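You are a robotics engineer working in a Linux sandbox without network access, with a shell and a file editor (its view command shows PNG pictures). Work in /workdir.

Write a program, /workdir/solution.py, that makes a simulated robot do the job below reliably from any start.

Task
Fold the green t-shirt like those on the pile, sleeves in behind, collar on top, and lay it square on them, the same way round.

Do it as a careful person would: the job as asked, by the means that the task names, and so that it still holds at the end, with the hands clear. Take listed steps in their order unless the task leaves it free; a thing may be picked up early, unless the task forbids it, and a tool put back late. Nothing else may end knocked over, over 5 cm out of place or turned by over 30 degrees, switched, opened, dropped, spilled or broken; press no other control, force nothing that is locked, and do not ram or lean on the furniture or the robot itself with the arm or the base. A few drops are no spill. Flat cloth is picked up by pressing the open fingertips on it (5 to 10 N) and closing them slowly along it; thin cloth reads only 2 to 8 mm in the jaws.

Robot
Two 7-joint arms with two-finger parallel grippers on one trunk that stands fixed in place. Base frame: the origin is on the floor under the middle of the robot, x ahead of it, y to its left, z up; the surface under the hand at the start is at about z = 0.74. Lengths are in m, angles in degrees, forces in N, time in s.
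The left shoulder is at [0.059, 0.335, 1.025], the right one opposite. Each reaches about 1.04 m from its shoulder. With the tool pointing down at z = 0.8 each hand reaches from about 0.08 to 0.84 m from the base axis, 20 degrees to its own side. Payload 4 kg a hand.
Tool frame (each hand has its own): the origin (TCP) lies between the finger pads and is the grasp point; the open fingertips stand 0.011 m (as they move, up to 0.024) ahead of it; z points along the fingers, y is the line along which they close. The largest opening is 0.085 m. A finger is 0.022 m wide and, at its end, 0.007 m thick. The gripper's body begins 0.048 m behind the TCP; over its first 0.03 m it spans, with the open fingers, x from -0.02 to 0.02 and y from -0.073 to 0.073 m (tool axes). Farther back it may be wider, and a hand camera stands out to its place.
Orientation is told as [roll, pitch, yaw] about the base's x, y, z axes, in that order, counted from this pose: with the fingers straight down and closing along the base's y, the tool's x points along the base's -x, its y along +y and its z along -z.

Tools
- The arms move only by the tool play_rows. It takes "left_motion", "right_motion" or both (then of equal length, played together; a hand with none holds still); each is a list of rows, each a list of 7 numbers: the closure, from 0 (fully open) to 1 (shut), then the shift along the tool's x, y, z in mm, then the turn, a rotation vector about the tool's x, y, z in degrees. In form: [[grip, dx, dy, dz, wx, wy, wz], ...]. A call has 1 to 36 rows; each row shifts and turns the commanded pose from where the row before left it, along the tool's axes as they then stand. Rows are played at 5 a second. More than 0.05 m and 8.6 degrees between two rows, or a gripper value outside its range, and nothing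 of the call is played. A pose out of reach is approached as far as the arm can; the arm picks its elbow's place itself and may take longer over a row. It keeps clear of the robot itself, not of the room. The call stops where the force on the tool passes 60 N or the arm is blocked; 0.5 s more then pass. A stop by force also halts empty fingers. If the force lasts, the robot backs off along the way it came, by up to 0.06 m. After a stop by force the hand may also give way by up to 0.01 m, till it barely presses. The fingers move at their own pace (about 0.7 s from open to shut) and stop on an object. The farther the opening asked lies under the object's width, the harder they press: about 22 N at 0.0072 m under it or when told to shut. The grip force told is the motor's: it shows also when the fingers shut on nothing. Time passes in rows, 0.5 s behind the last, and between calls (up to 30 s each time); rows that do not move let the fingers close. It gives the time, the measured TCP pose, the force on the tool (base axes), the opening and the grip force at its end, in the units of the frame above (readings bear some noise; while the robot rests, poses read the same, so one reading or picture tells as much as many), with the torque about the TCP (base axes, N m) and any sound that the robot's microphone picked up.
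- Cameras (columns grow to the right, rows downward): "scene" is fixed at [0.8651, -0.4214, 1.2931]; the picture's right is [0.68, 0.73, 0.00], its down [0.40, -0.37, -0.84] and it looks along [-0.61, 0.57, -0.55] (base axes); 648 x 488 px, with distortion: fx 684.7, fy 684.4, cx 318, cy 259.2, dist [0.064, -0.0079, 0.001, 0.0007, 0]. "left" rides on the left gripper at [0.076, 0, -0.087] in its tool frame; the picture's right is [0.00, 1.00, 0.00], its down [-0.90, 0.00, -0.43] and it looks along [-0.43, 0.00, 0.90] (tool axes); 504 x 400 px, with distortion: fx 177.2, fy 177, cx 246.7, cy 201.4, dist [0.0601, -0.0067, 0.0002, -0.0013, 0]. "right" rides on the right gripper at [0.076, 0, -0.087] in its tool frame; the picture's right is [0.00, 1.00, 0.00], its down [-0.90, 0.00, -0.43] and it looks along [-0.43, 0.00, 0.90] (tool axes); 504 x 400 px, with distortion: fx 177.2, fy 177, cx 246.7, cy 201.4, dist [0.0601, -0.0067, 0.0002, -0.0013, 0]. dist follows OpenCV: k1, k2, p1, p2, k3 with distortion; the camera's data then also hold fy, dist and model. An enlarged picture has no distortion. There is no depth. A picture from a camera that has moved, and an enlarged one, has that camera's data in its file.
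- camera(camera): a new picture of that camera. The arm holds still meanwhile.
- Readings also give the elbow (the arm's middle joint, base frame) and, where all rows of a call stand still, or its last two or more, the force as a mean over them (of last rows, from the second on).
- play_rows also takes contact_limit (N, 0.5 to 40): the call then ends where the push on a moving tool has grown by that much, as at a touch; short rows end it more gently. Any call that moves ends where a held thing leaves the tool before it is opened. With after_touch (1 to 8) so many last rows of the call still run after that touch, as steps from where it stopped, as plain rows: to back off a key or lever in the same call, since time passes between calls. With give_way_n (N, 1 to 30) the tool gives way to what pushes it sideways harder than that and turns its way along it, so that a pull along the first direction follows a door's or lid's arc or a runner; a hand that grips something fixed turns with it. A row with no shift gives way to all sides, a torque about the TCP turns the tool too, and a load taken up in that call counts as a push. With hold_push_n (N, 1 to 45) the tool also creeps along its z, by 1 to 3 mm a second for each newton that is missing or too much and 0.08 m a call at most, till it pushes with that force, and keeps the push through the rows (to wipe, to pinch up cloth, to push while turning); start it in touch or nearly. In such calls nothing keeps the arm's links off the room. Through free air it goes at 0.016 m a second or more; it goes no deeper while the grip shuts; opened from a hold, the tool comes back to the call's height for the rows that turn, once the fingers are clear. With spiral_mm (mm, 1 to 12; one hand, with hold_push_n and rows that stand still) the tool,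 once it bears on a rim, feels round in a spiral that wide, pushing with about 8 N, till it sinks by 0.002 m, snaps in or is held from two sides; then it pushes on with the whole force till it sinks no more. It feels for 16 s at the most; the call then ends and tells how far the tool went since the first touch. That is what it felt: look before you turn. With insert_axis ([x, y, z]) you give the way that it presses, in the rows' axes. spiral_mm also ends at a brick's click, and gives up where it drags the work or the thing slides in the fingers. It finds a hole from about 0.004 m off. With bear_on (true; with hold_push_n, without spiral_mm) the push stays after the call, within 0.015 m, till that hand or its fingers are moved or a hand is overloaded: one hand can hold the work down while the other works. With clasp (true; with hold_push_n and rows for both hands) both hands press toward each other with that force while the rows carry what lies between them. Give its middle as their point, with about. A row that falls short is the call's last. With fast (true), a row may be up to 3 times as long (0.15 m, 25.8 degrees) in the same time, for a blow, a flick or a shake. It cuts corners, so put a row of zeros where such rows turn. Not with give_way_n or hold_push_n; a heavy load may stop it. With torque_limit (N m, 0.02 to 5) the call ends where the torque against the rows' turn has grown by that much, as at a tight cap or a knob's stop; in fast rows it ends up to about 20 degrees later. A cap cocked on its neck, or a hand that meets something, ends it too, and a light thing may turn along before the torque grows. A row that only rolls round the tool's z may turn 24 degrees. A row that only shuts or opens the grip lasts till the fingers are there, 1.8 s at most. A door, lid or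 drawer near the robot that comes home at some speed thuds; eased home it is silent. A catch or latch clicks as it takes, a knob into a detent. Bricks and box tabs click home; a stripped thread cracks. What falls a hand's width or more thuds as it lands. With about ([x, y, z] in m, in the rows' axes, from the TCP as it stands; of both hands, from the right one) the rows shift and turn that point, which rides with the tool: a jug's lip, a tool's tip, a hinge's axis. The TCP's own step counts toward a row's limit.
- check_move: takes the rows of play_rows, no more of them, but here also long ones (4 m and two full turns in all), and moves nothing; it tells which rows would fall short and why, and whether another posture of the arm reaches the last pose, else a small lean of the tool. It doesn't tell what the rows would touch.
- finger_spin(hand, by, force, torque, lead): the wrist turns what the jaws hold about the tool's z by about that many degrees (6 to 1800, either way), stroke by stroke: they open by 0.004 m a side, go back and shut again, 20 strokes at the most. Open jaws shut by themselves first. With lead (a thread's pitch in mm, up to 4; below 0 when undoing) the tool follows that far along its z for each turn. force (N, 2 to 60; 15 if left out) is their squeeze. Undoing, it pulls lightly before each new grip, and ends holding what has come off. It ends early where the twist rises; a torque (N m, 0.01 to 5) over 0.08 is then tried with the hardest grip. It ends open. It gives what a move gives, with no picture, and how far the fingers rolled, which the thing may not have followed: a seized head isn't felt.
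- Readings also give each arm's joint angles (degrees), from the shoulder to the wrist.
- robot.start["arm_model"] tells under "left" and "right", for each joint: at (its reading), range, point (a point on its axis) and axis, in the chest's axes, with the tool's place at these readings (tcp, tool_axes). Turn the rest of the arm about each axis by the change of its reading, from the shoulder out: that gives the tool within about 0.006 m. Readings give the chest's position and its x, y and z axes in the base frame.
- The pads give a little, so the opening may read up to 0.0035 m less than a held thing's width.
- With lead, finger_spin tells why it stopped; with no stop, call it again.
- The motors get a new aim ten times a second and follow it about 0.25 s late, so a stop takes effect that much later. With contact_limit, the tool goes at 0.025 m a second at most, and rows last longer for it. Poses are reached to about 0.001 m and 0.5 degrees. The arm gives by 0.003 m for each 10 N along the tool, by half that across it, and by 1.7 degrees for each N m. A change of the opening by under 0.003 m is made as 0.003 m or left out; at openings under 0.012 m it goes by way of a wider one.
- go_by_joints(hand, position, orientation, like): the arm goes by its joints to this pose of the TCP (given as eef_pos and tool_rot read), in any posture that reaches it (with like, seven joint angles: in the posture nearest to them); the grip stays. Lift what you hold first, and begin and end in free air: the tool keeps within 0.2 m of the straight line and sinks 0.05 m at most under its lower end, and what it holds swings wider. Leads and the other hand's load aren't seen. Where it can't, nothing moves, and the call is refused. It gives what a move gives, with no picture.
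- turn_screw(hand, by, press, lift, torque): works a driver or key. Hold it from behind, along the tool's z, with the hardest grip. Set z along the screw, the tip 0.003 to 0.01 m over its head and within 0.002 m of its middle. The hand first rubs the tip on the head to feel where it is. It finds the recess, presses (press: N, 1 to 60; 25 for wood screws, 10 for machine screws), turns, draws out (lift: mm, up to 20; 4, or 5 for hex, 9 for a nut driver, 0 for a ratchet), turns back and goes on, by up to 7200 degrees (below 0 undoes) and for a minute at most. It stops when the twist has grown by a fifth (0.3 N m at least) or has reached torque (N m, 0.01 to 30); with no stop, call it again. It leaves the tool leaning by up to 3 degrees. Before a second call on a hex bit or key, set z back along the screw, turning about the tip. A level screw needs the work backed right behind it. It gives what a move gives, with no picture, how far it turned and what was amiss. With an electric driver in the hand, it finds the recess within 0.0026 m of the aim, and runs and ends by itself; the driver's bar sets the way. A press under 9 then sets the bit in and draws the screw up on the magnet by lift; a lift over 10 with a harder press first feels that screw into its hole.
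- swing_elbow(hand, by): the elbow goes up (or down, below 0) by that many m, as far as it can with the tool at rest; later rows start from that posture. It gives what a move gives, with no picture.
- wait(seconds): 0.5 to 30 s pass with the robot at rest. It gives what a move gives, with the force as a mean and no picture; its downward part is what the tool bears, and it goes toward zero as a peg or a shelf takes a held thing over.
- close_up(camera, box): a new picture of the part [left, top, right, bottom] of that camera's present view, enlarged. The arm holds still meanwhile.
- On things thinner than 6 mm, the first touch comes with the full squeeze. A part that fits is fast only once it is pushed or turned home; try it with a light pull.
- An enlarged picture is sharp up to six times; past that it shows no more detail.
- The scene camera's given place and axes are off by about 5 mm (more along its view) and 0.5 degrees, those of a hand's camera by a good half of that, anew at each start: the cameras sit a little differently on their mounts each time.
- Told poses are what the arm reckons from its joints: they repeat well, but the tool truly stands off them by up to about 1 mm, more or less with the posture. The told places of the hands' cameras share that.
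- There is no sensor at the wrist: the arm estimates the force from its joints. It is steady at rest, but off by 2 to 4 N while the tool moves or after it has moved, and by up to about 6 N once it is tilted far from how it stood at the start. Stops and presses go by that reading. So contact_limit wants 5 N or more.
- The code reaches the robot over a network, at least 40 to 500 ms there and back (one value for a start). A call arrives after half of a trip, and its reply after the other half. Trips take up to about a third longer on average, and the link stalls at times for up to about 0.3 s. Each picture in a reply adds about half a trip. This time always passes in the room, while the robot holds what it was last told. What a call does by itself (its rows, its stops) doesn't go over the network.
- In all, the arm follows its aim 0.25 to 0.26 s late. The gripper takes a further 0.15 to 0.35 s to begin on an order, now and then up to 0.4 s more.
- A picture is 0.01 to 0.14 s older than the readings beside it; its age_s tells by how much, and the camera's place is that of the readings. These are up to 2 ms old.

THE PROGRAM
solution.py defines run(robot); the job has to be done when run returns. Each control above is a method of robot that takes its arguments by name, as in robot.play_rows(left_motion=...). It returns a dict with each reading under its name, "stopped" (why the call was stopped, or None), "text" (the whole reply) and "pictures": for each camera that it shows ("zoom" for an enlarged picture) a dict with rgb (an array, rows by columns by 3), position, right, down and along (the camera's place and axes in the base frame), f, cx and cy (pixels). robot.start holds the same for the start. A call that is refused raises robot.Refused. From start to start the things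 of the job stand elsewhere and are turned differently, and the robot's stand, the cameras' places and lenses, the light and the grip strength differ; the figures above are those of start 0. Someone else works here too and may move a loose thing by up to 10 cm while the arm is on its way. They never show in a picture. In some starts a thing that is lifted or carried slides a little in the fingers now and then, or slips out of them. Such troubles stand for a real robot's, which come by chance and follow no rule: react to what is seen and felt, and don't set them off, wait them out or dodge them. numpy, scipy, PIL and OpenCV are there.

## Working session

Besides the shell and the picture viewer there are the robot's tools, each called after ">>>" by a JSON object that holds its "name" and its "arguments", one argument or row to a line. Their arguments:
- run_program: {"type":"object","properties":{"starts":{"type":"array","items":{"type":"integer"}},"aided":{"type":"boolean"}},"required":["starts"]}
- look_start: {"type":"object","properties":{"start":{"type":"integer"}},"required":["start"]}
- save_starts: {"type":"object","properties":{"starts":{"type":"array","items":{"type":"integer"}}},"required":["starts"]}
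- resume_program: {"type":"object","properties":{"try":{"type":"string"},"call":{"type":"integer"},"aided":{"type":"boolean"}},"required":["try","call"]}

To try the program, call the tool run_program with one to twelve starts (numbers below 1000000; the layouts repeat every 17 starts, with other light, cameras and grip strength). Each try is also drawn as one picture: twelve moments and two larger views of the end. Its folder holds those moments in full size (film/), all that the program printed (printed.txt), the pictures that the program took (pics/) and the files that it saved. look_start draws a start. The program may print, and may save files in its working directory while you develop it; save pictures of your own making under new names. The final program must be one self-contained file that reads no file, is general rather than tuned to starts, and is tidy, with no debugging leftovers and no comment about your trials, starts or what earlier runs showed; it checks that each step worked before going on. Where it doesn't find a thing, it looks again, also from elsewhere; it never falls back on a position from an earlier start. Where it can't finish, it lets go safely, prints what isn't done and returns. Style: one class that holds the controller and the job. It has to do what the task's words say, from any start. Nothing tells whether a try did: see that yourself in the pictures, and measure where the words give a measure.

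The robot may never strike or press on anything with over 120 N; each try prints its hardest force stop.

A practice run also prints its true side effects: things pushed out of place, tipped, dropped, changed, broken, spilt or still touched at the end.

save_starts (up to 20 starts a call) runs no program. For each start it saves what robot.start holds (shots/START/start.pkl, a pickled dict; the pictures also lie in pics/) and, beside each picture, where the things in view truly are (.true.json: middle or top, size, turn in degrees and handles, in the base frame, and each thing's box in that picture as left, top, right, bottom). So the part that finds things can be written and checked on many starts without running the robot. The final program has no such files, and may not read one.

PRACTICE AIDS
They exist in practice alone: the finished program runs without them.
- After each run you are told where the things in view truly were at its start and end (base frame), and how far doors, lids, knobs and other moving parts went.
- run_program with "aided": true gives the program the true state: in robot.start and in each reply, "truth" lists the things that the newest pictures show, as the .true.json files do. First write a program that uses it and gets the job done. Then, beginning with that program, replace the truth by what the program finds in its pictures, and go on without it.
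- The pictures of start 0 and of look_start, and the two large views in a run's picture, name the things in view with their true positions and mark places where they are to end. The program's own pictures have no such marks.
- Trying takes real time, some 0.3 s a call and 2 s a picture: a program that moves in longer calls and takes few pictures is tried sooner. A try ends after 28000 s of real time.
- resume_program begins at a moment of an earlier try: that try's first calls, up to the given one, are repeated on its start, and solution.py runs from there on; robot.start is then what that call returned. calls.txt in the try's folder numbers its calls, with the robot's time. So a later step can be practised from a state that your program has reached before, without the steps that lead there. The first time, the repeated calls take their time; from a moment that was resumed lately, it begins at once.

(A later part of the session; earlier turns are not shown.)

>>> {"name": "run_program", "arguments": {
  "starts": [135,138,140,143,146,147,148,149,150,151,152,153],
  "aided": true
}}

```text
start 135: the program ran to its end; ended at 264 s after 120 calls; force stops 0; side effects: none; picture: runs/043_start135/film.png
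truly, at the start (base frame, m): green t-shirt middle [0.404, 0.101, 0.753], its own corners (two of the hem, then the upper outer ends) [[0.599, -0.124, 0.742], [0.599, 0.296, 0.741], [0.279, 0.355, 0.752], [0.294, -0.132, 0.776]], the middle of its top edge [0.267, 0.111, 0.743], 45% lying open; small martini glass middle [0.567, -0.295, 0.796], turned 90.0 degrees; carafe stopper middle [0.56, -0.368, 0.758], turned 90.0 degrees; small holder middle [0.56, -0.396, 0.746], turned -90.0 degrees; folded green t-shirt middle [0.415, 0.533, 0.769], turned -89.0 degrees; atomiser cap middle [0.56, -0.422, 0.764], turned 90.0 degrees; folded green t-shirt middle [0.432, 0.538, 0.749], turned -92.0 degrees; napkin middle [0.378, -0.395, 0.74], its own corners [[0.245, -0.259, 0.741], [0.241, -0.519, 0.742], [0.504, -0.526, 0.741], [0.508, -0.266, 0.741]], 100% lying open; copper cup middle [0.567, -0.496, 0.761], turned 90.0 degrees
truly, at the end (base frame, m): green t-shirt middle [0.402, 0.533, 0.791], its own corners (two of the hem, then the upper outer ends) [[0.508, 0.608, 0.794], [0.536, 0.465, 0.79], [0.492, 0.497, 0.785], [0.463, 0.538, 0.797]], the middle of its top edge [0.597, 0.523, 0.781], 32% lying open; small martini glass middle [0.567, -0.295, 0.796], turned 90.0 degrees; napkin middle [0.378, -0.395, 0.74], its own corners [[0.245, -0.259, 0.741], [0.241, -0.519, 0.742], [0.504, -0.526, 0.741], [0.508, -0.266, 0.741]], 100% lying open; small holder middle [0.56, -0.396, 0.746], turned -90.0 degrees; atomiser cap middle [0.56, -0.422, 0.764], turned 90.0 degrees
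The shirt lies folded on the pile.

start 138: the program ran to its end; ended at 248 s after 113 calls; force stops 0; side effects: none; picture: runs/043_start138/film.png
truly, at the start (base frame, m): green t-shirt middle [0.42, -0.125, 0.753], its own corners (two of the hem, then the upper outer ends) [[0.604, -0.359, 0.742], [0.624, 0.061, 0.741], [0.308, 0.136, 0.751], [0.299, -0.351, 0.777]], the middle of its top edge [0.284, -0.107, 0.742], 45% lying open; small martini glass middle [0.567, -0.495, 0.796], turned 90.0 degrees; folded green t-shirt middle [0.409, 0.33, 0.769], turned -88.0 degrees; folded green t-shirt middle [0.425, 0.336, 0.749], turned -90.0 degrees; carafe stopper middle [0.56, -0.568, 0.758], turned 90.0 degrees; napkin middle [0.379, -0.595, 0.74], its own corners [[0.245, -0.459, 0.741], [0.241, -0.719, 0.742], [0.504, -0.726, 0.741], [0.508, -0.466, 0.741]], 100% lying open; atomiser cap middle [0.56, -0.622, 0.764], turned 90.0 degrees; small holder middle [0.56, -0.596, 0.746], turned -90.0 degrees; laundry basket middle [0.78, 0.34, 0.777], turned -90.0 degrees
truly, at the end (base frame, m): green t-shirt middle [0.387, 0.331, 0.794], its own corners (two of the hem, then the upper outer ends) [[0.522, 0.397, 0.781], [0.52, 0.3, 0.786], [0.493, 0.309, 0.788], [0.474, 0.341, 0.794]], the middle of its top edge [0.576, 0.352, 0.781], 29% lying open; folded green t-shirt middle [0.409, 0.33, 0.769], turned -88.0 degrees; folded green t-shirt middle [0.425, 0.336, 0.749], turned -90.0 degrees
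The shirt lies folded on the pile.

start 140: the program ran to its end; ended at 264 s after 118 calls; force stops 0; side effects: none; picture: runs/043_start140/film.png
truly, at the start (base frame, m): green t-shirt middle [0.498, -0.004, 0.753], its own corners (two of the hem, then the upper outer ends) [[0.702, -0.221, 0.742], [0.684, 0.2, 0.741], [0.362, 0.246, 0.75], [0.398, -0.241, 0.777]], the middle of its top edge [0.361, 0.001, 0.742], 45% lying open; folded green t-shirt middle [0.46, 0.479, 0.769], turned -90.0 degrees; small martini glass middle [0.617, -0.345, 0.796], turned 90.0 degrees; folded green t-shirt middle [0.477, 0.482, 0.749], turned -93.0 degrees
truly, at the end (base frame, m): green t-shirt middle [0.447, 0.478, 0.793], its own corners (two of the hem, then the upper outer ends) [[0.588, 0.552, 0.781], [0.6, 0.411, 0.795], [0.467, 0.46, 0.785], [0.535, 0.477, 0.795]], the middle of its top edge [0.623, 0.469, 0.781], 28% lying open; small martini glass middle [0.617, -0.345, 0.796], turned 90.0 degrees; folded green t-shirt middle [0.46, 0.479, 0.769], turned -90.0 degrees; folded green t-shirt middle [0.477, 0.482, 0.749], turned -93.0 degrees; napkin middle [0.429, -0.445, 0.74], its own corners [[0.295, -0.309, 0.741], [0.291, -0.569, 0.742], [0.554, -0.576, 0.741], [0.558, -0.316, 0.741]], 100% lying open
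The shirt lies folded on the pile.

start 143: the program ran to its end; ended at 313 s after 124 calls; force stops 0; side effects: none; picture: runs/043_start143/film.png
truly, at the start (base frame, m): green t-shirt middle [0.538, -0.135, 0.753], its own corners (two of the hem, then the upper outer ends) [[0.718, -0.372, 0.742], [0.747, 0.051, 0.741], [0.43, 0.129, 0.75], [0.413, -0.359, 0.778]], the middle of its top edge [0.402, -0.115, 0.742], 46% lying open; folded green t-shirt middle [0.524, 0.326, 0.769], turned -89.0 degrees; small martini glass middle [0.667, -0.495, 0.796], turned 90.0 degrees; folded green t-shirt middle [0.541, 0.331, 0.749], turned -91.0 degrees; napkin middle [0.478, -0.595, 0.74], its own corners [[0.345, -0.459, 0.741], [0.341, -0.719, 0.742], [0.604, -0.726, 0.741], [0.608, -0.466, 0.741]], 100% lying open; carafe stopper middle [0.66, -0.568, 0.758], turned 90.0 degrees
truly, at the end (base frame, m): green t-shirt middle [0.509, 0.328, 0.794], its own corners (two of the hem, then the upper outer ends) [[0.656, 0.396, 0.791], [0.636, 0.295, 0.786], [0.576, 0.304, 0.788], [0.595, 0.335, 0.794]], the middle of its top edge [0.692, 0.32, 0.781], 28% lying open; folded green t-shirt middle [0.523, 0.326, 0.769], turned -89.0 degrees; folded green t-shirt middle [0.541, 0.331, 0.749], turned -91.0 degrees
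The shirt lies folded on the pile.

start 146: the program ran to its end; ended at 275 s after 116 calls; force stops 0; side effects: none; picture: runs/043_start146/film.png
truly, at the start (base frame, m): green t-shirt middle [0.399, 0.082, 0.753], its own corners (two of the hem, then the upper outer ends) [[0.594, -0.144, 0.742], [0.594, 0.277, 0.741], [0.276, 0.338, 0.75], [0.289, -0.15, 0.777]], the middle of its top edge [0.263, 0.093, 0.742], 45% lying open; folded green t-shirt middle [0.424, 0.526, 0.769], turned -89.0 degrees; folded green t-shirt middle [0.441, 0.531, 0.749], turned -91.0 degrees; small martini glass middle [0.567, -0.295, 0.796], turned 90.0 degrees; laundry basket middle [0.78, 0.54, 0.777], turned -90.0 degrees
truly, at the end (base frame, m): green t-shirt middle [0.409, 0.527, 0.794], its own corners (two of the hem, then the upper outer ends) [[0.519, 0.589, 0.786], [0.552, 0.491, 0.787], [0.442, 0.48, 0.788], [0.482, 0.546, 0.787]], the middle of its top edge [0.586, 0.524, 0.781], 28% lying open; small martini glass middle [0.567, -0.295, 0.796], turned 90.0 degrees; folded green t-shirt middle [0.423, 0.526, 0.769], turned -89.0 degrees; napkin middle [0.378, -0.395, 0.74], its own corners [[0.245, -0.259, 0.741], [0.241, -0.519, 0.742], [0.504, -0.526, 0.741], [0.508, -0.266, 0.741]], 100% lying open; folded green t-shirt middle [0.441, 0.531, 0.749], turned -91.0 degrees
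The shirt lies folded on the pile.

start 147: the program ran to its end; ended at 314 s after 142 calls; force stops 0; side effects: none; picture: runs/043_start147/film.png
truly, at the start (base frame, m): green t-shirt middle [0.539, -0.054, 0.753], its own corners (two of the hem, then the upper outer ends) [[0.74, -0.274, 0.742], [0.728, 0.147, 0.741], [0.407, 0.199, 0.75], [0.435, -0.289, 0.777]], the middle of its top edge [0.402, -0.046, 0.742], 45% lying open; folded green t-shirt middle [0.523, 0.424, 0.769], turned -86.0 degrees; folded green t-shirt middle [0.538, 0.433, 0.749], turned -89.0 degrees; small martini glass middle [0.667, -0.395, 0.796], turned 90.0 degrees
truly, at the end (base frame, m): green t-shirt middle [0.501, 0.42, 0.795], its own corners (two of the hem, then the upper outer ends) [[0.648, 0.497, 0.781], [0.632, 0.386, 0.794], [0.528, 0.363, 0.809], [0.598, 0.456, 0.8]], the middle of its top edge [0.678, 0.44, 0.781], 27% lying open; folded green t-shirt middle [0.523, 0.424, 0.769], turned -86.0 degrees; folded green t-shirt middle [0.538, 0.433, 0.749], turned -89.0 degrees; small martini glass middle [0.667, -0.395, 0.796], turned 90.0 degrees
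The shirt lies folded on the pile.

start 148: the program ran to its end; ended at 303 s after 110 calls; force stops 0; side effects: none; picture: runs/043_start148/film.png
truly, at the start (base frame, m): green t-shirt middle [0.556, 0.073, 0.753], its own corners (two of the hem, then the upper outer ends) [[0.743, -0.158, 0.742], [0.757, 0.263, 0.741], [0.44, 0.333, 0.751], [0.438, -0.154, 0.778]], the middle of its top edge [0.42, 0.089, 0.742], 45% lying open; folded green t-shirt middle [0.524, 0.526, 0.769], turned -89.0 degrees; folded green t-shirt middle [0.541, 0.531, 0.749], turned -91.0 degrees; small martini glass middle [0.667, -0.295, 0.796], turned 90.0 degrees; carafe stopper middle [0.66, -0.368, 0.758], turned 90.0 degrees; napkin middle [0.478, -0.395, 0.74], its own corners [[0.345, -0.259, 0.741], [0.341, -0.519, 0.742], [0.604, -0.526, 0.741], [0.608, -0.266, 0.741]], 100% lying open; laundry basket middle [0.88, 0.54, 0.777], turned -90.0 degrees; small holder middle [0.66, -0.396, 0.746], turned -90.0 degrees; atomiser cap middle [0.66, -0.422, 0.764], turned 90.0 degrees
truly, at the end (base frame, m): green t-shirt middle [0.503, 0.524, 0.793], its own corners (two of the hem, then the upper outer ends) [[0.632, 0.576, 0.781], [0.645, 0.497, 0.792], [0.604, 0.51, 0.791], [0.574, 0.581, 0.787]], the middle of its top edge [0.684, 0.521, 0.781], 28% lying open; small martini glass middle [0.667, -0.295, 0.796], turned 90.0 degrees; folded green t-shirt middle [0.524, 0.526, 0.769], turned -89.0 degrees; napkin middle [0.478, -0.395, 0.74], its own corners [[0.345, -0.259, 0.741], [0.341, -0.519, 0.742], [0.604, -0.526, 0.741], [0.608, -0.266, 0.741]], 100% lying open; folded green t-shirt middle [0.541, 0.531, 0.749], turned -91.0 degrees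; carafe stopper middle [0.66, -0.368, 0.758], turned 90.0 degrees
The shirt lies folded on the pile.

start 149: the program ran to its end; ended at 265 s after 117 calls; force stops 0; side effects: none; picture: runs/043_start149/film.png
truly, at the start (base frame, m): green t-shirt middle [0.404, 0.051, 0.753], its own corners (two of the hem, then the upper outer ends) [[0.599, -0.174, 0.742], [0.599, 0.246, 0.741], [0.279, 0.305, 0.752], [0.294, -0.182, 0.776]], the middle of its top edge [0.267, 0.061, 0.743], 45% lying open; small martini glass middle [0.567, -0.345, 0.796], turned 90.0 degrees; carafe stopper middle [0.56, -0.418, 0.758], turned 90.0 degrees; small holder middle [0.56, -0.446, 0.746], turned -90.0 degrees; folded green t-shirt middle [0.424, 0.476, 0.769], turned -89.0 degrees; atomiser cap middle [0.56, -0.472, 0.764], turned 90.0 degrees; folded green t-shirt middle [0.441, 0.481, 0.749], turned -91.0 degrees; napkin middle [0.378, -0.445, 0.74], its own corners [[0.245, -0.309, 0.741], [0.241, -0.569, 0.742], [0.504, -0.576, 0.741], [0.508, -0.316, 0.741]], 100% lying open; copper cup middle [0.567, -0.546, 0.761], turned 90.0 degrees
truly, at the end (base frame, m): green t-shirt middle [0.404, 0.475, 0.793], its own corners (two of the hem, then the upper outer ends) [[0.53, 0.531, 0.783], [0.574, 0.406, 0.781], [0.479, 0.481, 0.797], [0.491, 0.525, 0.809]], the middle of its top edge [0.583, 0.466, 0.781], 28% lying open; folded green t-shirt middle [0.423, 0.476, 0.769], turned -89.0 degrees
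The shirt lies folded on the pile.

start 150: the program ran to its end; ended at 281 s after 114 calls; force stops 0; side effects: none; picture: runs/043_start150/film.png
truly, at the start (base frame, m): green t-shirt middle [0.414, 0.036, 0.753], its own corners (two of the hem, then the upper outer ends) [[0.634, -0.165, 0.742], [0.584, 0.253, 0.741], [0.26, 0.276, 0.75], [0.332, -0.207, 0.778]], the middle of its top edge [0.276, 0.031, 0.742], 45% lying open; folded green t-shirt middle [0.423, 0.526, 0.769], turned -89.0 degrees; folded green t-shirt middle [0.44, 0.531, 0.749], turned -91.0 degrees; small martini glass middle [0.567, -0.295, 0.796], turned 90.0 degrees; laundry basket middle [0.78, 0.54, 0.777], turned -90.0 degrees
truly, at the end (base frame, m): green t-shirt middle [0.41, 0.512, 0.794], its own corners (two of the hem, then the upper outer ends) [[0.543, 0.58, 0.781], [0.546, 0.462, 0.788], [0.494, 0.482, 0.793], [0.483, 0.518, 0.786]], the middle of its top edge [0.601, 0.506, 0.781], 29% lying open; small martini glass middle [0.567, -0.295, 0.796], turned 90.0 degrees; folded green t-shirt middle [0.423, 0.526, 0.769], turned -89.0 degrees; napkin middle [0.379, -0.395, 0.74], its own corners [[0.245, -0.259, 0.741], [0.241, -0.519, 0.742], [0.504, -0.526, 0.741], [0.508, -0.266, 0.741]], 100% lying open; folded green t-shirt middle [0.44, 0.531, 0.749], turned -91.0 degrees
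The shirt lies folded on the pile.

start 151: the program ran to its end; ended at 316 s after 129 calls; force stops 0; side effects: none; picture: runs/043_start151/film.png
truly, at the start (base frame, m): green t-shirt middle [0.453, -0.142, 0.753], its own corners (two of the hem, then the upper outer ends) [[0.653, -0.363, 0.742], [0.644, 0.058, 0.741], [0.324, 0.111, 0.75], [0.348, -0.376, 0.777]], the middle of its top edge [0.317, -0.133, 0.742], 45% lying open; small martini glass middle [0.567, -0.495, 0.796], turned 90.0 degrees; carafe stopper middle [0.56, -0.568, 0.758], turned 90.0 degrees; folded green t-shirt middle [0.421, 0.33, 0.769], turned -89.0 degrees; small holder middle [0.56, -0.596, 0.746], turned -90.0 degrees; atomiser cap middle [0.56, -0.622, 0.764], turned 90.0 degrees; folded green t-shirt middle [0.439, 0.335, 0.749], turned -92.0 degrees; napkin middle [0.378, -0.595, 0.74], its own corners [[0.245, -0.459, 0.741], [0.241, -0.719, 0.742], [0.504, -0.726, 0.741], [0.508, -0.466, 0.741]], 100% lying open; copper cup middle [0.567, -0.696, 0.761], turned 90.0 degrees
truly, at the end (base frame, m): green t-shirt middle [0.419, 0.334, 0.794], its own corners (two of the hem, then the upper outer ends) [[0.529, 0.492, 0.75], [0.542, 0.268, 0.799], [0.486, 0.267, 0.806], [0.556, 0.404, 0.791]], the middle of its top edge [0.606, 0.282, 0.78], 32% lying open; folded green t-shirt middle [0.421, 0.33, 0.769], turned -89.0 degrees; folded green t-shirt middle [0.439, 0.335, 0.749], turned -92.0 degrees
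The shirt lies folded on the pile.

start 152: the program ran to its end; ended at 287 s after 119 calls; force stops 0; side effects: none; picture: runs/043_start152/film.png
truly, at the start (base frame, m): green t-shirt middle [0.404, 0.101, 0.753], its own corners (two of the hem, then the upper outer ends) [[0.599, -0.124, 0.742], [0.599, 0.296, 0.741], [0.279, 0.355, 0.752], [0.294, -0.132, 0.776]], the middle of its top edge [0.267, 0.111, 0.743], 45% lying open; small martini glass middle [0.567, -0.295, 0.796], turned 90.0 degrees; folded green t-shirt middle [0.415, 0.533, 0.769], turned -89.0 degrees; folded green t-shirt middle [0.432, 0.538, 0.749], turned -92.0 degrees; carafe stopper middle [0.56, -0.368, 0.758], turned 90.0 degrees; small holder middle [0.56, -0.396, 0.746], turned -90.0 degrees; atomiser cap middle [0.56, -0.422, 0.764], turned 90.0 degrees; napkin middle [0.378, -0.395, 0.74], its own corners [[0.245, -0.259, 0.741], [0.241, -0.519, 0.742], [0.504, -0.526, 0.741], [0.508, -0.266, 0.741]], 100% lying open; laundry basket middle [0.78, 0.54, 0.777], turned -90.0 degrees; copper cup middle [0.567, -0.496, 0.761], turned 90.0 degrees
truly, at the end (base frame, m): green t-shirt middle [0.394, 0.528, 0.793], its own corners (two of the hem, then the upper outer ends) [[0.539, 0.598, 0.784], [0.568, 0.46, 0.781], [0.425, 0.512, 0.784], [0.457, 0.525, 0.79]], the middle of its top edge [0.566, 0.525, 0.781], 28% lying open; small martini glass middle [0.567, -0.295, 0.796], turned 90.0 degrees; folded green t-shirt middle [0.415, 0.533, 0.769], turned -89.0 degrees; napkin middle [0.378, -0.395, 0.74], its own corners [[0.245, -0.259, 0.741], [0.241, -0.519, 0.742], [0.504, -0.526, 0.741], [0.508, -0.266, 0.741]], 100% lying open; folded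 green t-shirt middle [0.432, 0.538, 0.749], turned -92.0 degrees
The shirt lies folded on the pile.

start 153: the program ran to its end; ended at 243 s after 109 calls; force stops 0; side effects: none; picture: runs/043_start153/film.png
truly, at the start (base frame, m): green t-shirt middle [0.545, -0.055, 0.753], its own corners (two of the hem, then the upper outer ends) [[0.748, -0.272, 0.742], [0.734, 0.151, 0.741], [0.41, 0.195, 0.751], [0.444, -0.291, 0.777]], the middle of its top edge [0.408, -0.049, 0.742], 45% lying open; small martini glass middle [0.667, -0.395, 0.796], turned 90.0 degrees; folded green t-shirt middle [0.523, 0.426, 0.769], turned -89.0 degrees; folded green t-shirt middle [0.541, 0.431, 0.749], turned -91.0 degrees; carafe stopper middle [0.66, -0.468, 0.758], turned 90.0 degrees; napkin middle [0.479, -0.495, 0.74], its own corners [[0.345, -0.359, 0.741], [0.341, -0.619, 0.742], [0.604, -0.626, 0.741], [0.608, -0.366, 0.741]], 100% lying open
truly, at the end (base frame, m): green t-shirt middle [0.504, 0.42, 0.792], its own corners (two of the hem, then the upper outer ends) [[0.638, 0.486, 0.785], [0.632, 0.378, 0.788], [0.594, 0.385, 0.797], [0.603, 0.428, 0.807]], the middle of its top edge [0.681, 0.396, 0.783], 28% lying open; folded green t-shirt middle [0.523, 0.426, 0.769], turned -89.0 degrees; folded green t-shirt middle [0.54, 0.431, 0.749], turned -91.0 degrees; small martini glass middle [0.667, -0.395, 0.796], turned 90.0 degrees
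The shirt lies folded on the pile.
```

```bash
cd /workdir; python3 dev/final.py 043; python3 dev/skew.py 043; python3 dev/profs.py 043
```

```text
043_start135 L+18 R+19 far+19 near+9 318x385 (280x355)
043_start138 L+13 R+13 far+8 near+15 302x372 (274x348)
043_start140 L+9 R+12 far-1 near-2 299x348 (277x353)
043_start143 L+7 R+3 far+5 near+3 293x367 (282x357)
043_start146 L+7 R+5 far-1 near+2 291x354 (278x353)
043_start147 L+10 R+7 far-7 near+6 291x345 (273x346)
043_start148 L-1 R+12 far-3 near+7 287x355 (275x351)
043_start149 L+4 R+9 far-1 near+6 290x353 (275x348)
043_start150 L-5 R+27 far+10 near+2 299x364 (276x351)
043_start151 L+29 R+17 far+19 near+0 325x372 (277x352)
043_start152 L+4 R+20 far-6 near+5 299x346 (273x347)
043_start153 L-2 R+15 far+0 near+12 288x360 (274x348)
043_135  pile 417 537 | al -35 fold -66 tips -27 mid -1 +1 neck  +5 len 351 | text -32 near +22 bowl  -8 txt  -4 bx 13 sh 158 -159 far 197 near -188 len 385
043_138  pile 407 327 | al +11 fold -37 tips -81 mid +2 +4 neck  +6 len 327 | text +25 near +24 bowl  +6 txt  +2 bx -1 sh 153 -153 far 183 near -193 len 376
043_140  pile 460 481 | al -35 fold  +0 tips +13 mid -1 +0 neck  -6 len 325 | text -24 near +15 bowl  -2 txt  +0 bx  0 sh 148 -152 far 175 near -175 len 351
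043_143  pile 525 329 | al -27 fold +19 tips +12 mid +2 +1 neck  -6 len 324 | text -33 near -41 bowl  -2 txt  +2 bx  0 sh 148 -142 far 182 near -180 len 363
043_146  pile 425 527 | al -12 fold -10 tips +27 mid +0 +0 neck  -5 len 325 | text  -3 near +16 bowl  -5 txt  -2 bx -4 sh 148 -144 far 175 near -181 len 357
043_147  pile 520 425 | al -32 fold +45 tips +10 mid +0 +0 neck  -5 len 325 | text  +2 near -17 bowl +10 txt +11 bx-13 sh 149 -148 far 168 near -184 len 353
043_148  pile 519 527 | al -13 fold  +3 tips  -9 mid -1 -4 neck  +2 len 324 | text +16 near +13 bowl  -7 txt  -8 bx-10 sh 138 -150 far 171 near -184 len 356
043_149  pile 422 476 | al -13 fold -37 tips -30 mid -1 +0 neck  +6 len 334 | text -30 near  +7 bowl -13 txt  -8 bx -3 sh 139 -149 far 172 near -184 len 357
043_150  pile 425 519 | al -26 fold +19 tips +28 mid -4 +0 neck  +1 len 336 | text -17 near +14 bowl -18 txt -16 bx  5 sh 134 -166 far 185 near -179 len 365
043_151  pile 419 335 | al  -6 fold +14 tips  +7 mid -1 +0 neck  -5 len 328 | text -42 near -28 bowl  -6 txt  +7 bx  5 sh 170 -158 far 197 near -175 len 373
043_152  pile 416 531 | al  -7 fold -25 tips -58 mid +0 -1 neck  -1 len 318 | text -14 near  -1 bowl  -4 txt  -1 bx-16 sh 144 -159 far 169 near -182 len 351
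043_153  pile 521 428 | al  +7 fold  -2 tips +27 mid +0 +0 neck  -4 len 325 | text -55 near -27 bowl -21 txt -12 bx -4 sh 138 -155 far 177 near -190 len 368
mean     pile 456 453 | al -16 fold  -6 tips  -6 mid +0 +0 neck  -1 len 329 | text -17 near  +0 bowl  -6 txt  -2 bx -2 sh 147 -153 far 179 near -183 len 363
sd       pile  47  79 | al +15 fold +29 tips +34 mid +1 +2 neck  +5 len   8 | text +22 near +21 bowl  +8 txt  +7 bx  8 sh   9    6 far   9 near    5 len  10
43_135 rot-4 neck +0 +0 L  +1  +0  +0  +1  -1  -7 -15 -26 R  +0  +2  +0  +0  -2  -7  -8 -13 W  +1  +3  +0  +1  -3
43_138 rot-2 neck +7 +9 L  +1  +8  -1 -14 -10 -10 -17 -28 R +12  +7  -2 -12 -10  -9 -15 -24 W +13 +15  -4 -26 -20
43_140 rot-2 neck -6 -4 L  +4  +2  +3  +0  -4 -10 -20 -31 R  +1  +0  +0  +2  +2  -1  -8 -13 W  +5  +2  +4  +2  -2
43_143 rot-0 neck -4 -1 L  +5  +7  +2  -5 -14 -18 -19 -28 R  -6  +0  +0  +0  -2  -6 -13 -24 W  +0  +7  +3  -4 -16
43_146 rot-0 neck -4 -3 L  +3  +1  +0  -3  -5  -8 -17 -25 R  +1  +1  +3  +0  -3  -6 -11 -21 W  +5  +3  +3  -2  -8
43_147 rot-2 neck -3 -7 L -10  -9  -7  -8  -7 -10 -11 -17 R  -8  +0  +3  +1  +6  +1  -9 -21 W -18  -8  -4  -6  +0
43_148 rot-4 neck +0 +1 L  -2  -2  -2  -4  -6 -10 -20 -32 R +10  +2  -6  -7  -5  -9 -11 -22 W  +8  +0  -9 -11 -11
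43_149 rot-4 neck +1 -1 L  -4  -1  +2  +3  +2  -2  -9 -19 R  +0  +1  +0  +0  -4  -8 -12 -20 W  -5  +0  +3  +3  -1
43_150 rot-2 neck -3 +1 L  +0  -4  -1  -2  -6 -12 -17 -24 R  -2  -2  -2  -1  -3  -7 -12 -19 W  -2  -6  -4  -4 -10
43_151 rot+1 neck -5 -8 L  -5  +0  +0  +1  +0  -2  -9 -14 R  +0  +2  +7  +8 +14 +12  -1  -6 W  -6  +1  +7  +9 +13
43_152 rot-0 neck -1 -1 L  -4  -1  +0  -2 -10 -13 -20 -27 R  +1  +4  +2  +0  +0  -5  -8 -13 W  -2  +3  +3  -2 -10
43_153 rot+1 neck -1 -2 L  -2  +0  +0  -4  -2  -5 -11 -15 R  -4  -6  -5  -6  -8 -13 -17 -22 W  -6  -6  -6 -10 -10
L5 mean  +0  +1  +0  -2  -5  -9 -16 -24 sd  +2  +3  +2  +4  +4  +4  +4  +6
L mean  -1  +0  +0  -3  -5  -9 -15 -24 sd  +4  +4  +2  +4  +4  +4  +4  +5
R mean  +0  +0  +0  -1  -1  -5 -10 -18 sd  +5  +3  +3  +5  +6  +6  +3  +5
W mean  +0  +1  +0  -4  -7 -14 -26 -42 sd  +8  +6  +4  +8  +8  +8  +6  +8
```

View /workdir/pics/f.png

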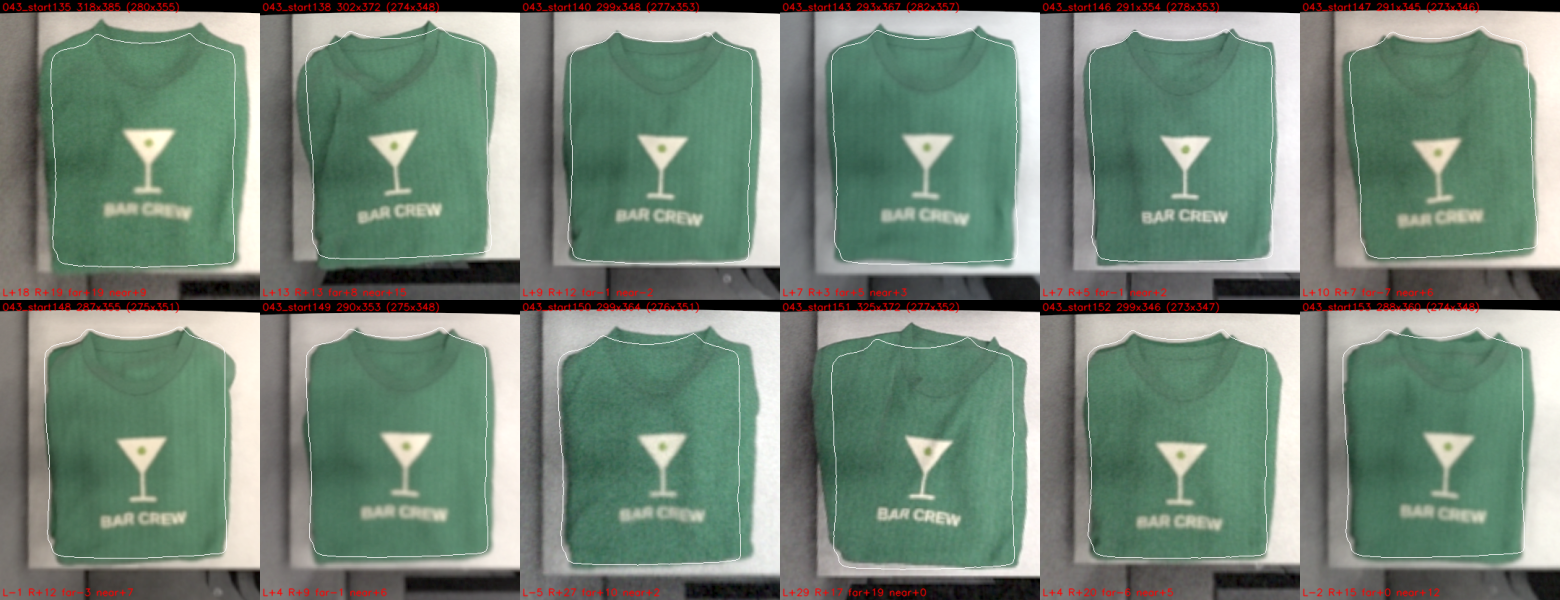

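```bash
cd /workdir && cat dev/stages.py; python3 dev/stages.py 043 v6:0.22:0.97:0.25:0.755 v7:0.22:0.72:0.25:0.76
```

```text
"""stages.py RUN tag:x0:x1:halfwidth[:z] ... : one row per tag, one column per start"""
import sys; sys.path.insert(0,'/workdir/dev')
from view import *
import glob, os
runs=[os.path.basename(r) for r in sorted(glob.glob(f'/workdir/runs/{sys.argv[1]}*'))]
N=6 if len(runs)>8 else len(runs); W=min(380,1560//N); rows=[]; allruns=runs
for runs,a in [((allruns[i:i+N]+['x']*N)[:N],a) for a in sys.argv[2:] for i in range(0,len(allruns),N)]:
    t,*b=a.split(':'); b=list(map(float,b)); z=b[3] if len(b)>3 else 0.75; res=2*b[2]/W; row=[]
    for r in runs:
        f=f'/workdir/runs/{r}/{t}_left.pkl'; H=int((b[1]-b[0])/res)-1
        if not os.path.exists(f): row.append(np.zeros((H,W-1,3),'u1')); continue
        d=pickle.load(open(f,'rb')); y=d['pic']['position'][1]-0.124+0.008
        im=both(r,t,xr=b[:2],yr=(y-b[2],y+b[2]),res=res,z=z,grid=False)
        tr=d.get('truth') or []
        for th in (tr['things'] if isinstance(tr,dict) else tr):
            if th['name']=='green t-shirt':
                for c in th['own_corners']+[th['neck']]: cv2.circle(im,(int((y+b[2]-c[1])/res),int((b[1]-c[0])/res)),2,(0,0,255),-1)
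        row.append(im[:H,:W-1])
    rows.append(np.hstack(row))
cv2.imwrite('/workdir/pics/o.png',np.vstack(rows))
```

View /workdir/pics/o.png

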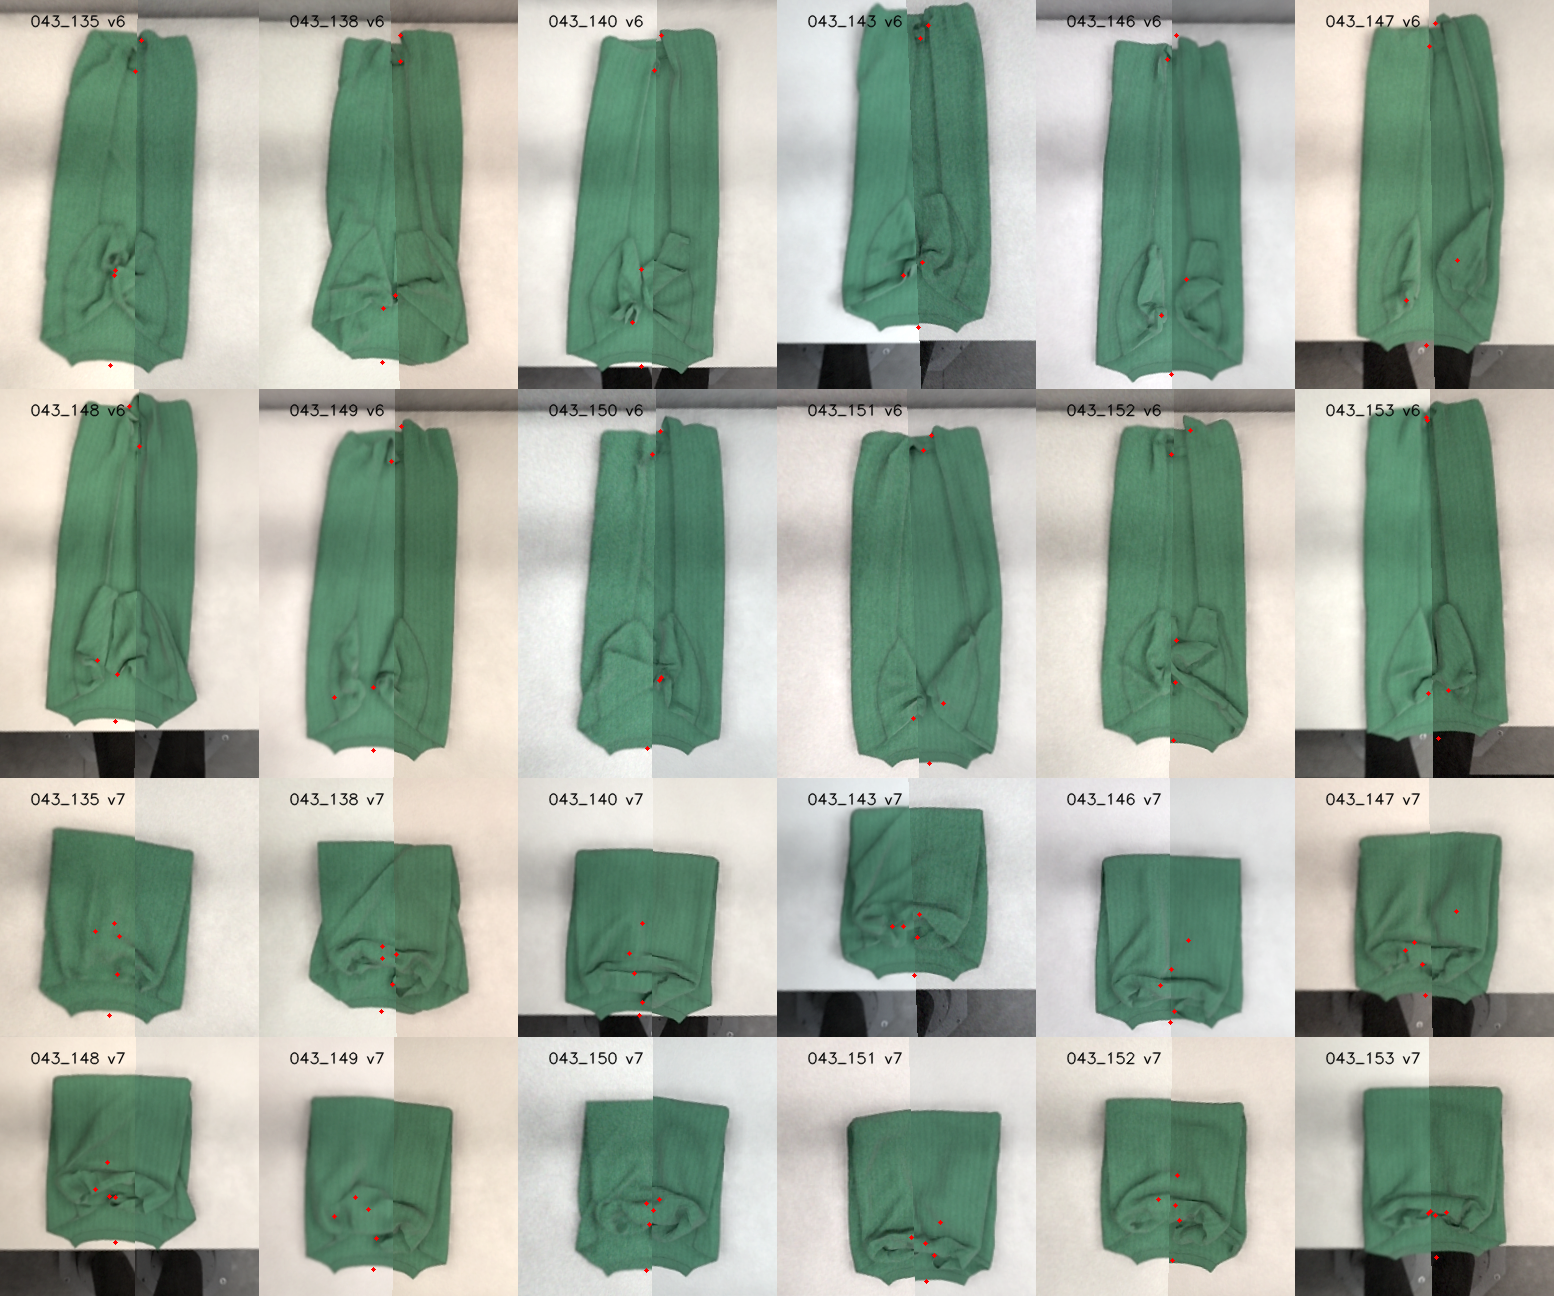

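```bash
cd /workdir && ls runs/043_start151/pics | grep scene.png | tail -8; cat dev/hang.py | head -30; grep -n -A2 "lift_by_fold\|^stack" runs/043_start151/log.txt | head -40
```

```text
018_scene.png
021_scene.png
039_scene.png
042_scene.png
045_scene.png
148_scene.png
150_scene.png
152_scene.png
import sys,glob,cv2,numpy as np
rows=[]
for r in sys.argv[1:]:
    fs=sorted(glob.glob(f'/workdir/runs/{r}/pics/*_scene.png'))[-3:]
    ims=[cv2.imread(f) for f in fs]; ims=[np.clip((i/np.percentile(i,97))**0.7*240,0,255).astype('u1') for i in ims]
    rows.append(np.vstack([cv2.resize(i,(390,294),interpolation=cv2.INTER_AREA) for i in ims])); cv2.putText(rows[-1],r,(3,14),0,.5,(0,0,255),1)
cv2.imwrite('/workdir/pics/t.png',np.hstack(rows))
246:lift_by_fold t=280.7 real=1845  
247-     L [0.567 0.005 0.897] [91 -8  0] F [0.3, -2.7, -0.5] w0.0513 [28 52 -7 48  1 86 57]
248-     R [ 0.567 -0.325  0.895] [-93  -7  38] F [-3.5, 1.8, -3.7] w0.0513 [-29  49 -18  72 -22  80 110]
--
255:lift_by_fold t=289.7 real=1978  
256-     L [ 0.35  -0.078  1.125] [91  1 -1] F [0.4, 0.6, -0.6] w0.0037 [50 26 -8 54  4 98 32]
257-     R [ 0.35  -0.245  1.121] [-90   0  38] F [-2.2, 2.0, -4.9] w0.0075 [-47   2 -25 100 -34  94 114]
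258:stack t=296.3 real=2054  
259-     L [0.629 0.422 1.127] [90  7  0] F [-0.5, -1.6, -0.7] w0.0037 [ -8  34   5  41  -4  99 100]
260-     R [0.631 0.251 1.124] [-83  15  39] F [-2.0, 2.0, -2.9] w0.0071 [ 32  49 -25  29   1  66  55]
261:stack t=303.1 real=2121  
262-     L [0.272 0.417 0.801] [91 -5 -2] F [0.9, -0.8, -0.6] w0.0037 [-19  19   5 138  -3  28 116]
263-     R [0.276 0.25  0.802] [-90   0  38] F [-1.6, 2.6, 0.4] w0.0075 [ 40  46 -30 108 -10  -4  45]
--
267:stack t=309.8 real=2145  
268-     L [0.419 0.336 1.001] [91  0  0] F [-1.9, 0.0, -0.8] w0.0357 [ -7   9  -6 101   1  70  90]
269-     R [ 0.449 -0.1    1.   ] [-89   0   0] F [-1.4, 2.7, -0.3] w0.0357 [ 22  22 -12  84   5  75  56]
```

```bash
cd /workdir && python3 dev/hang.py 043_start151 043_start135 043_start150 043_start146
```

```text
(no output)
```

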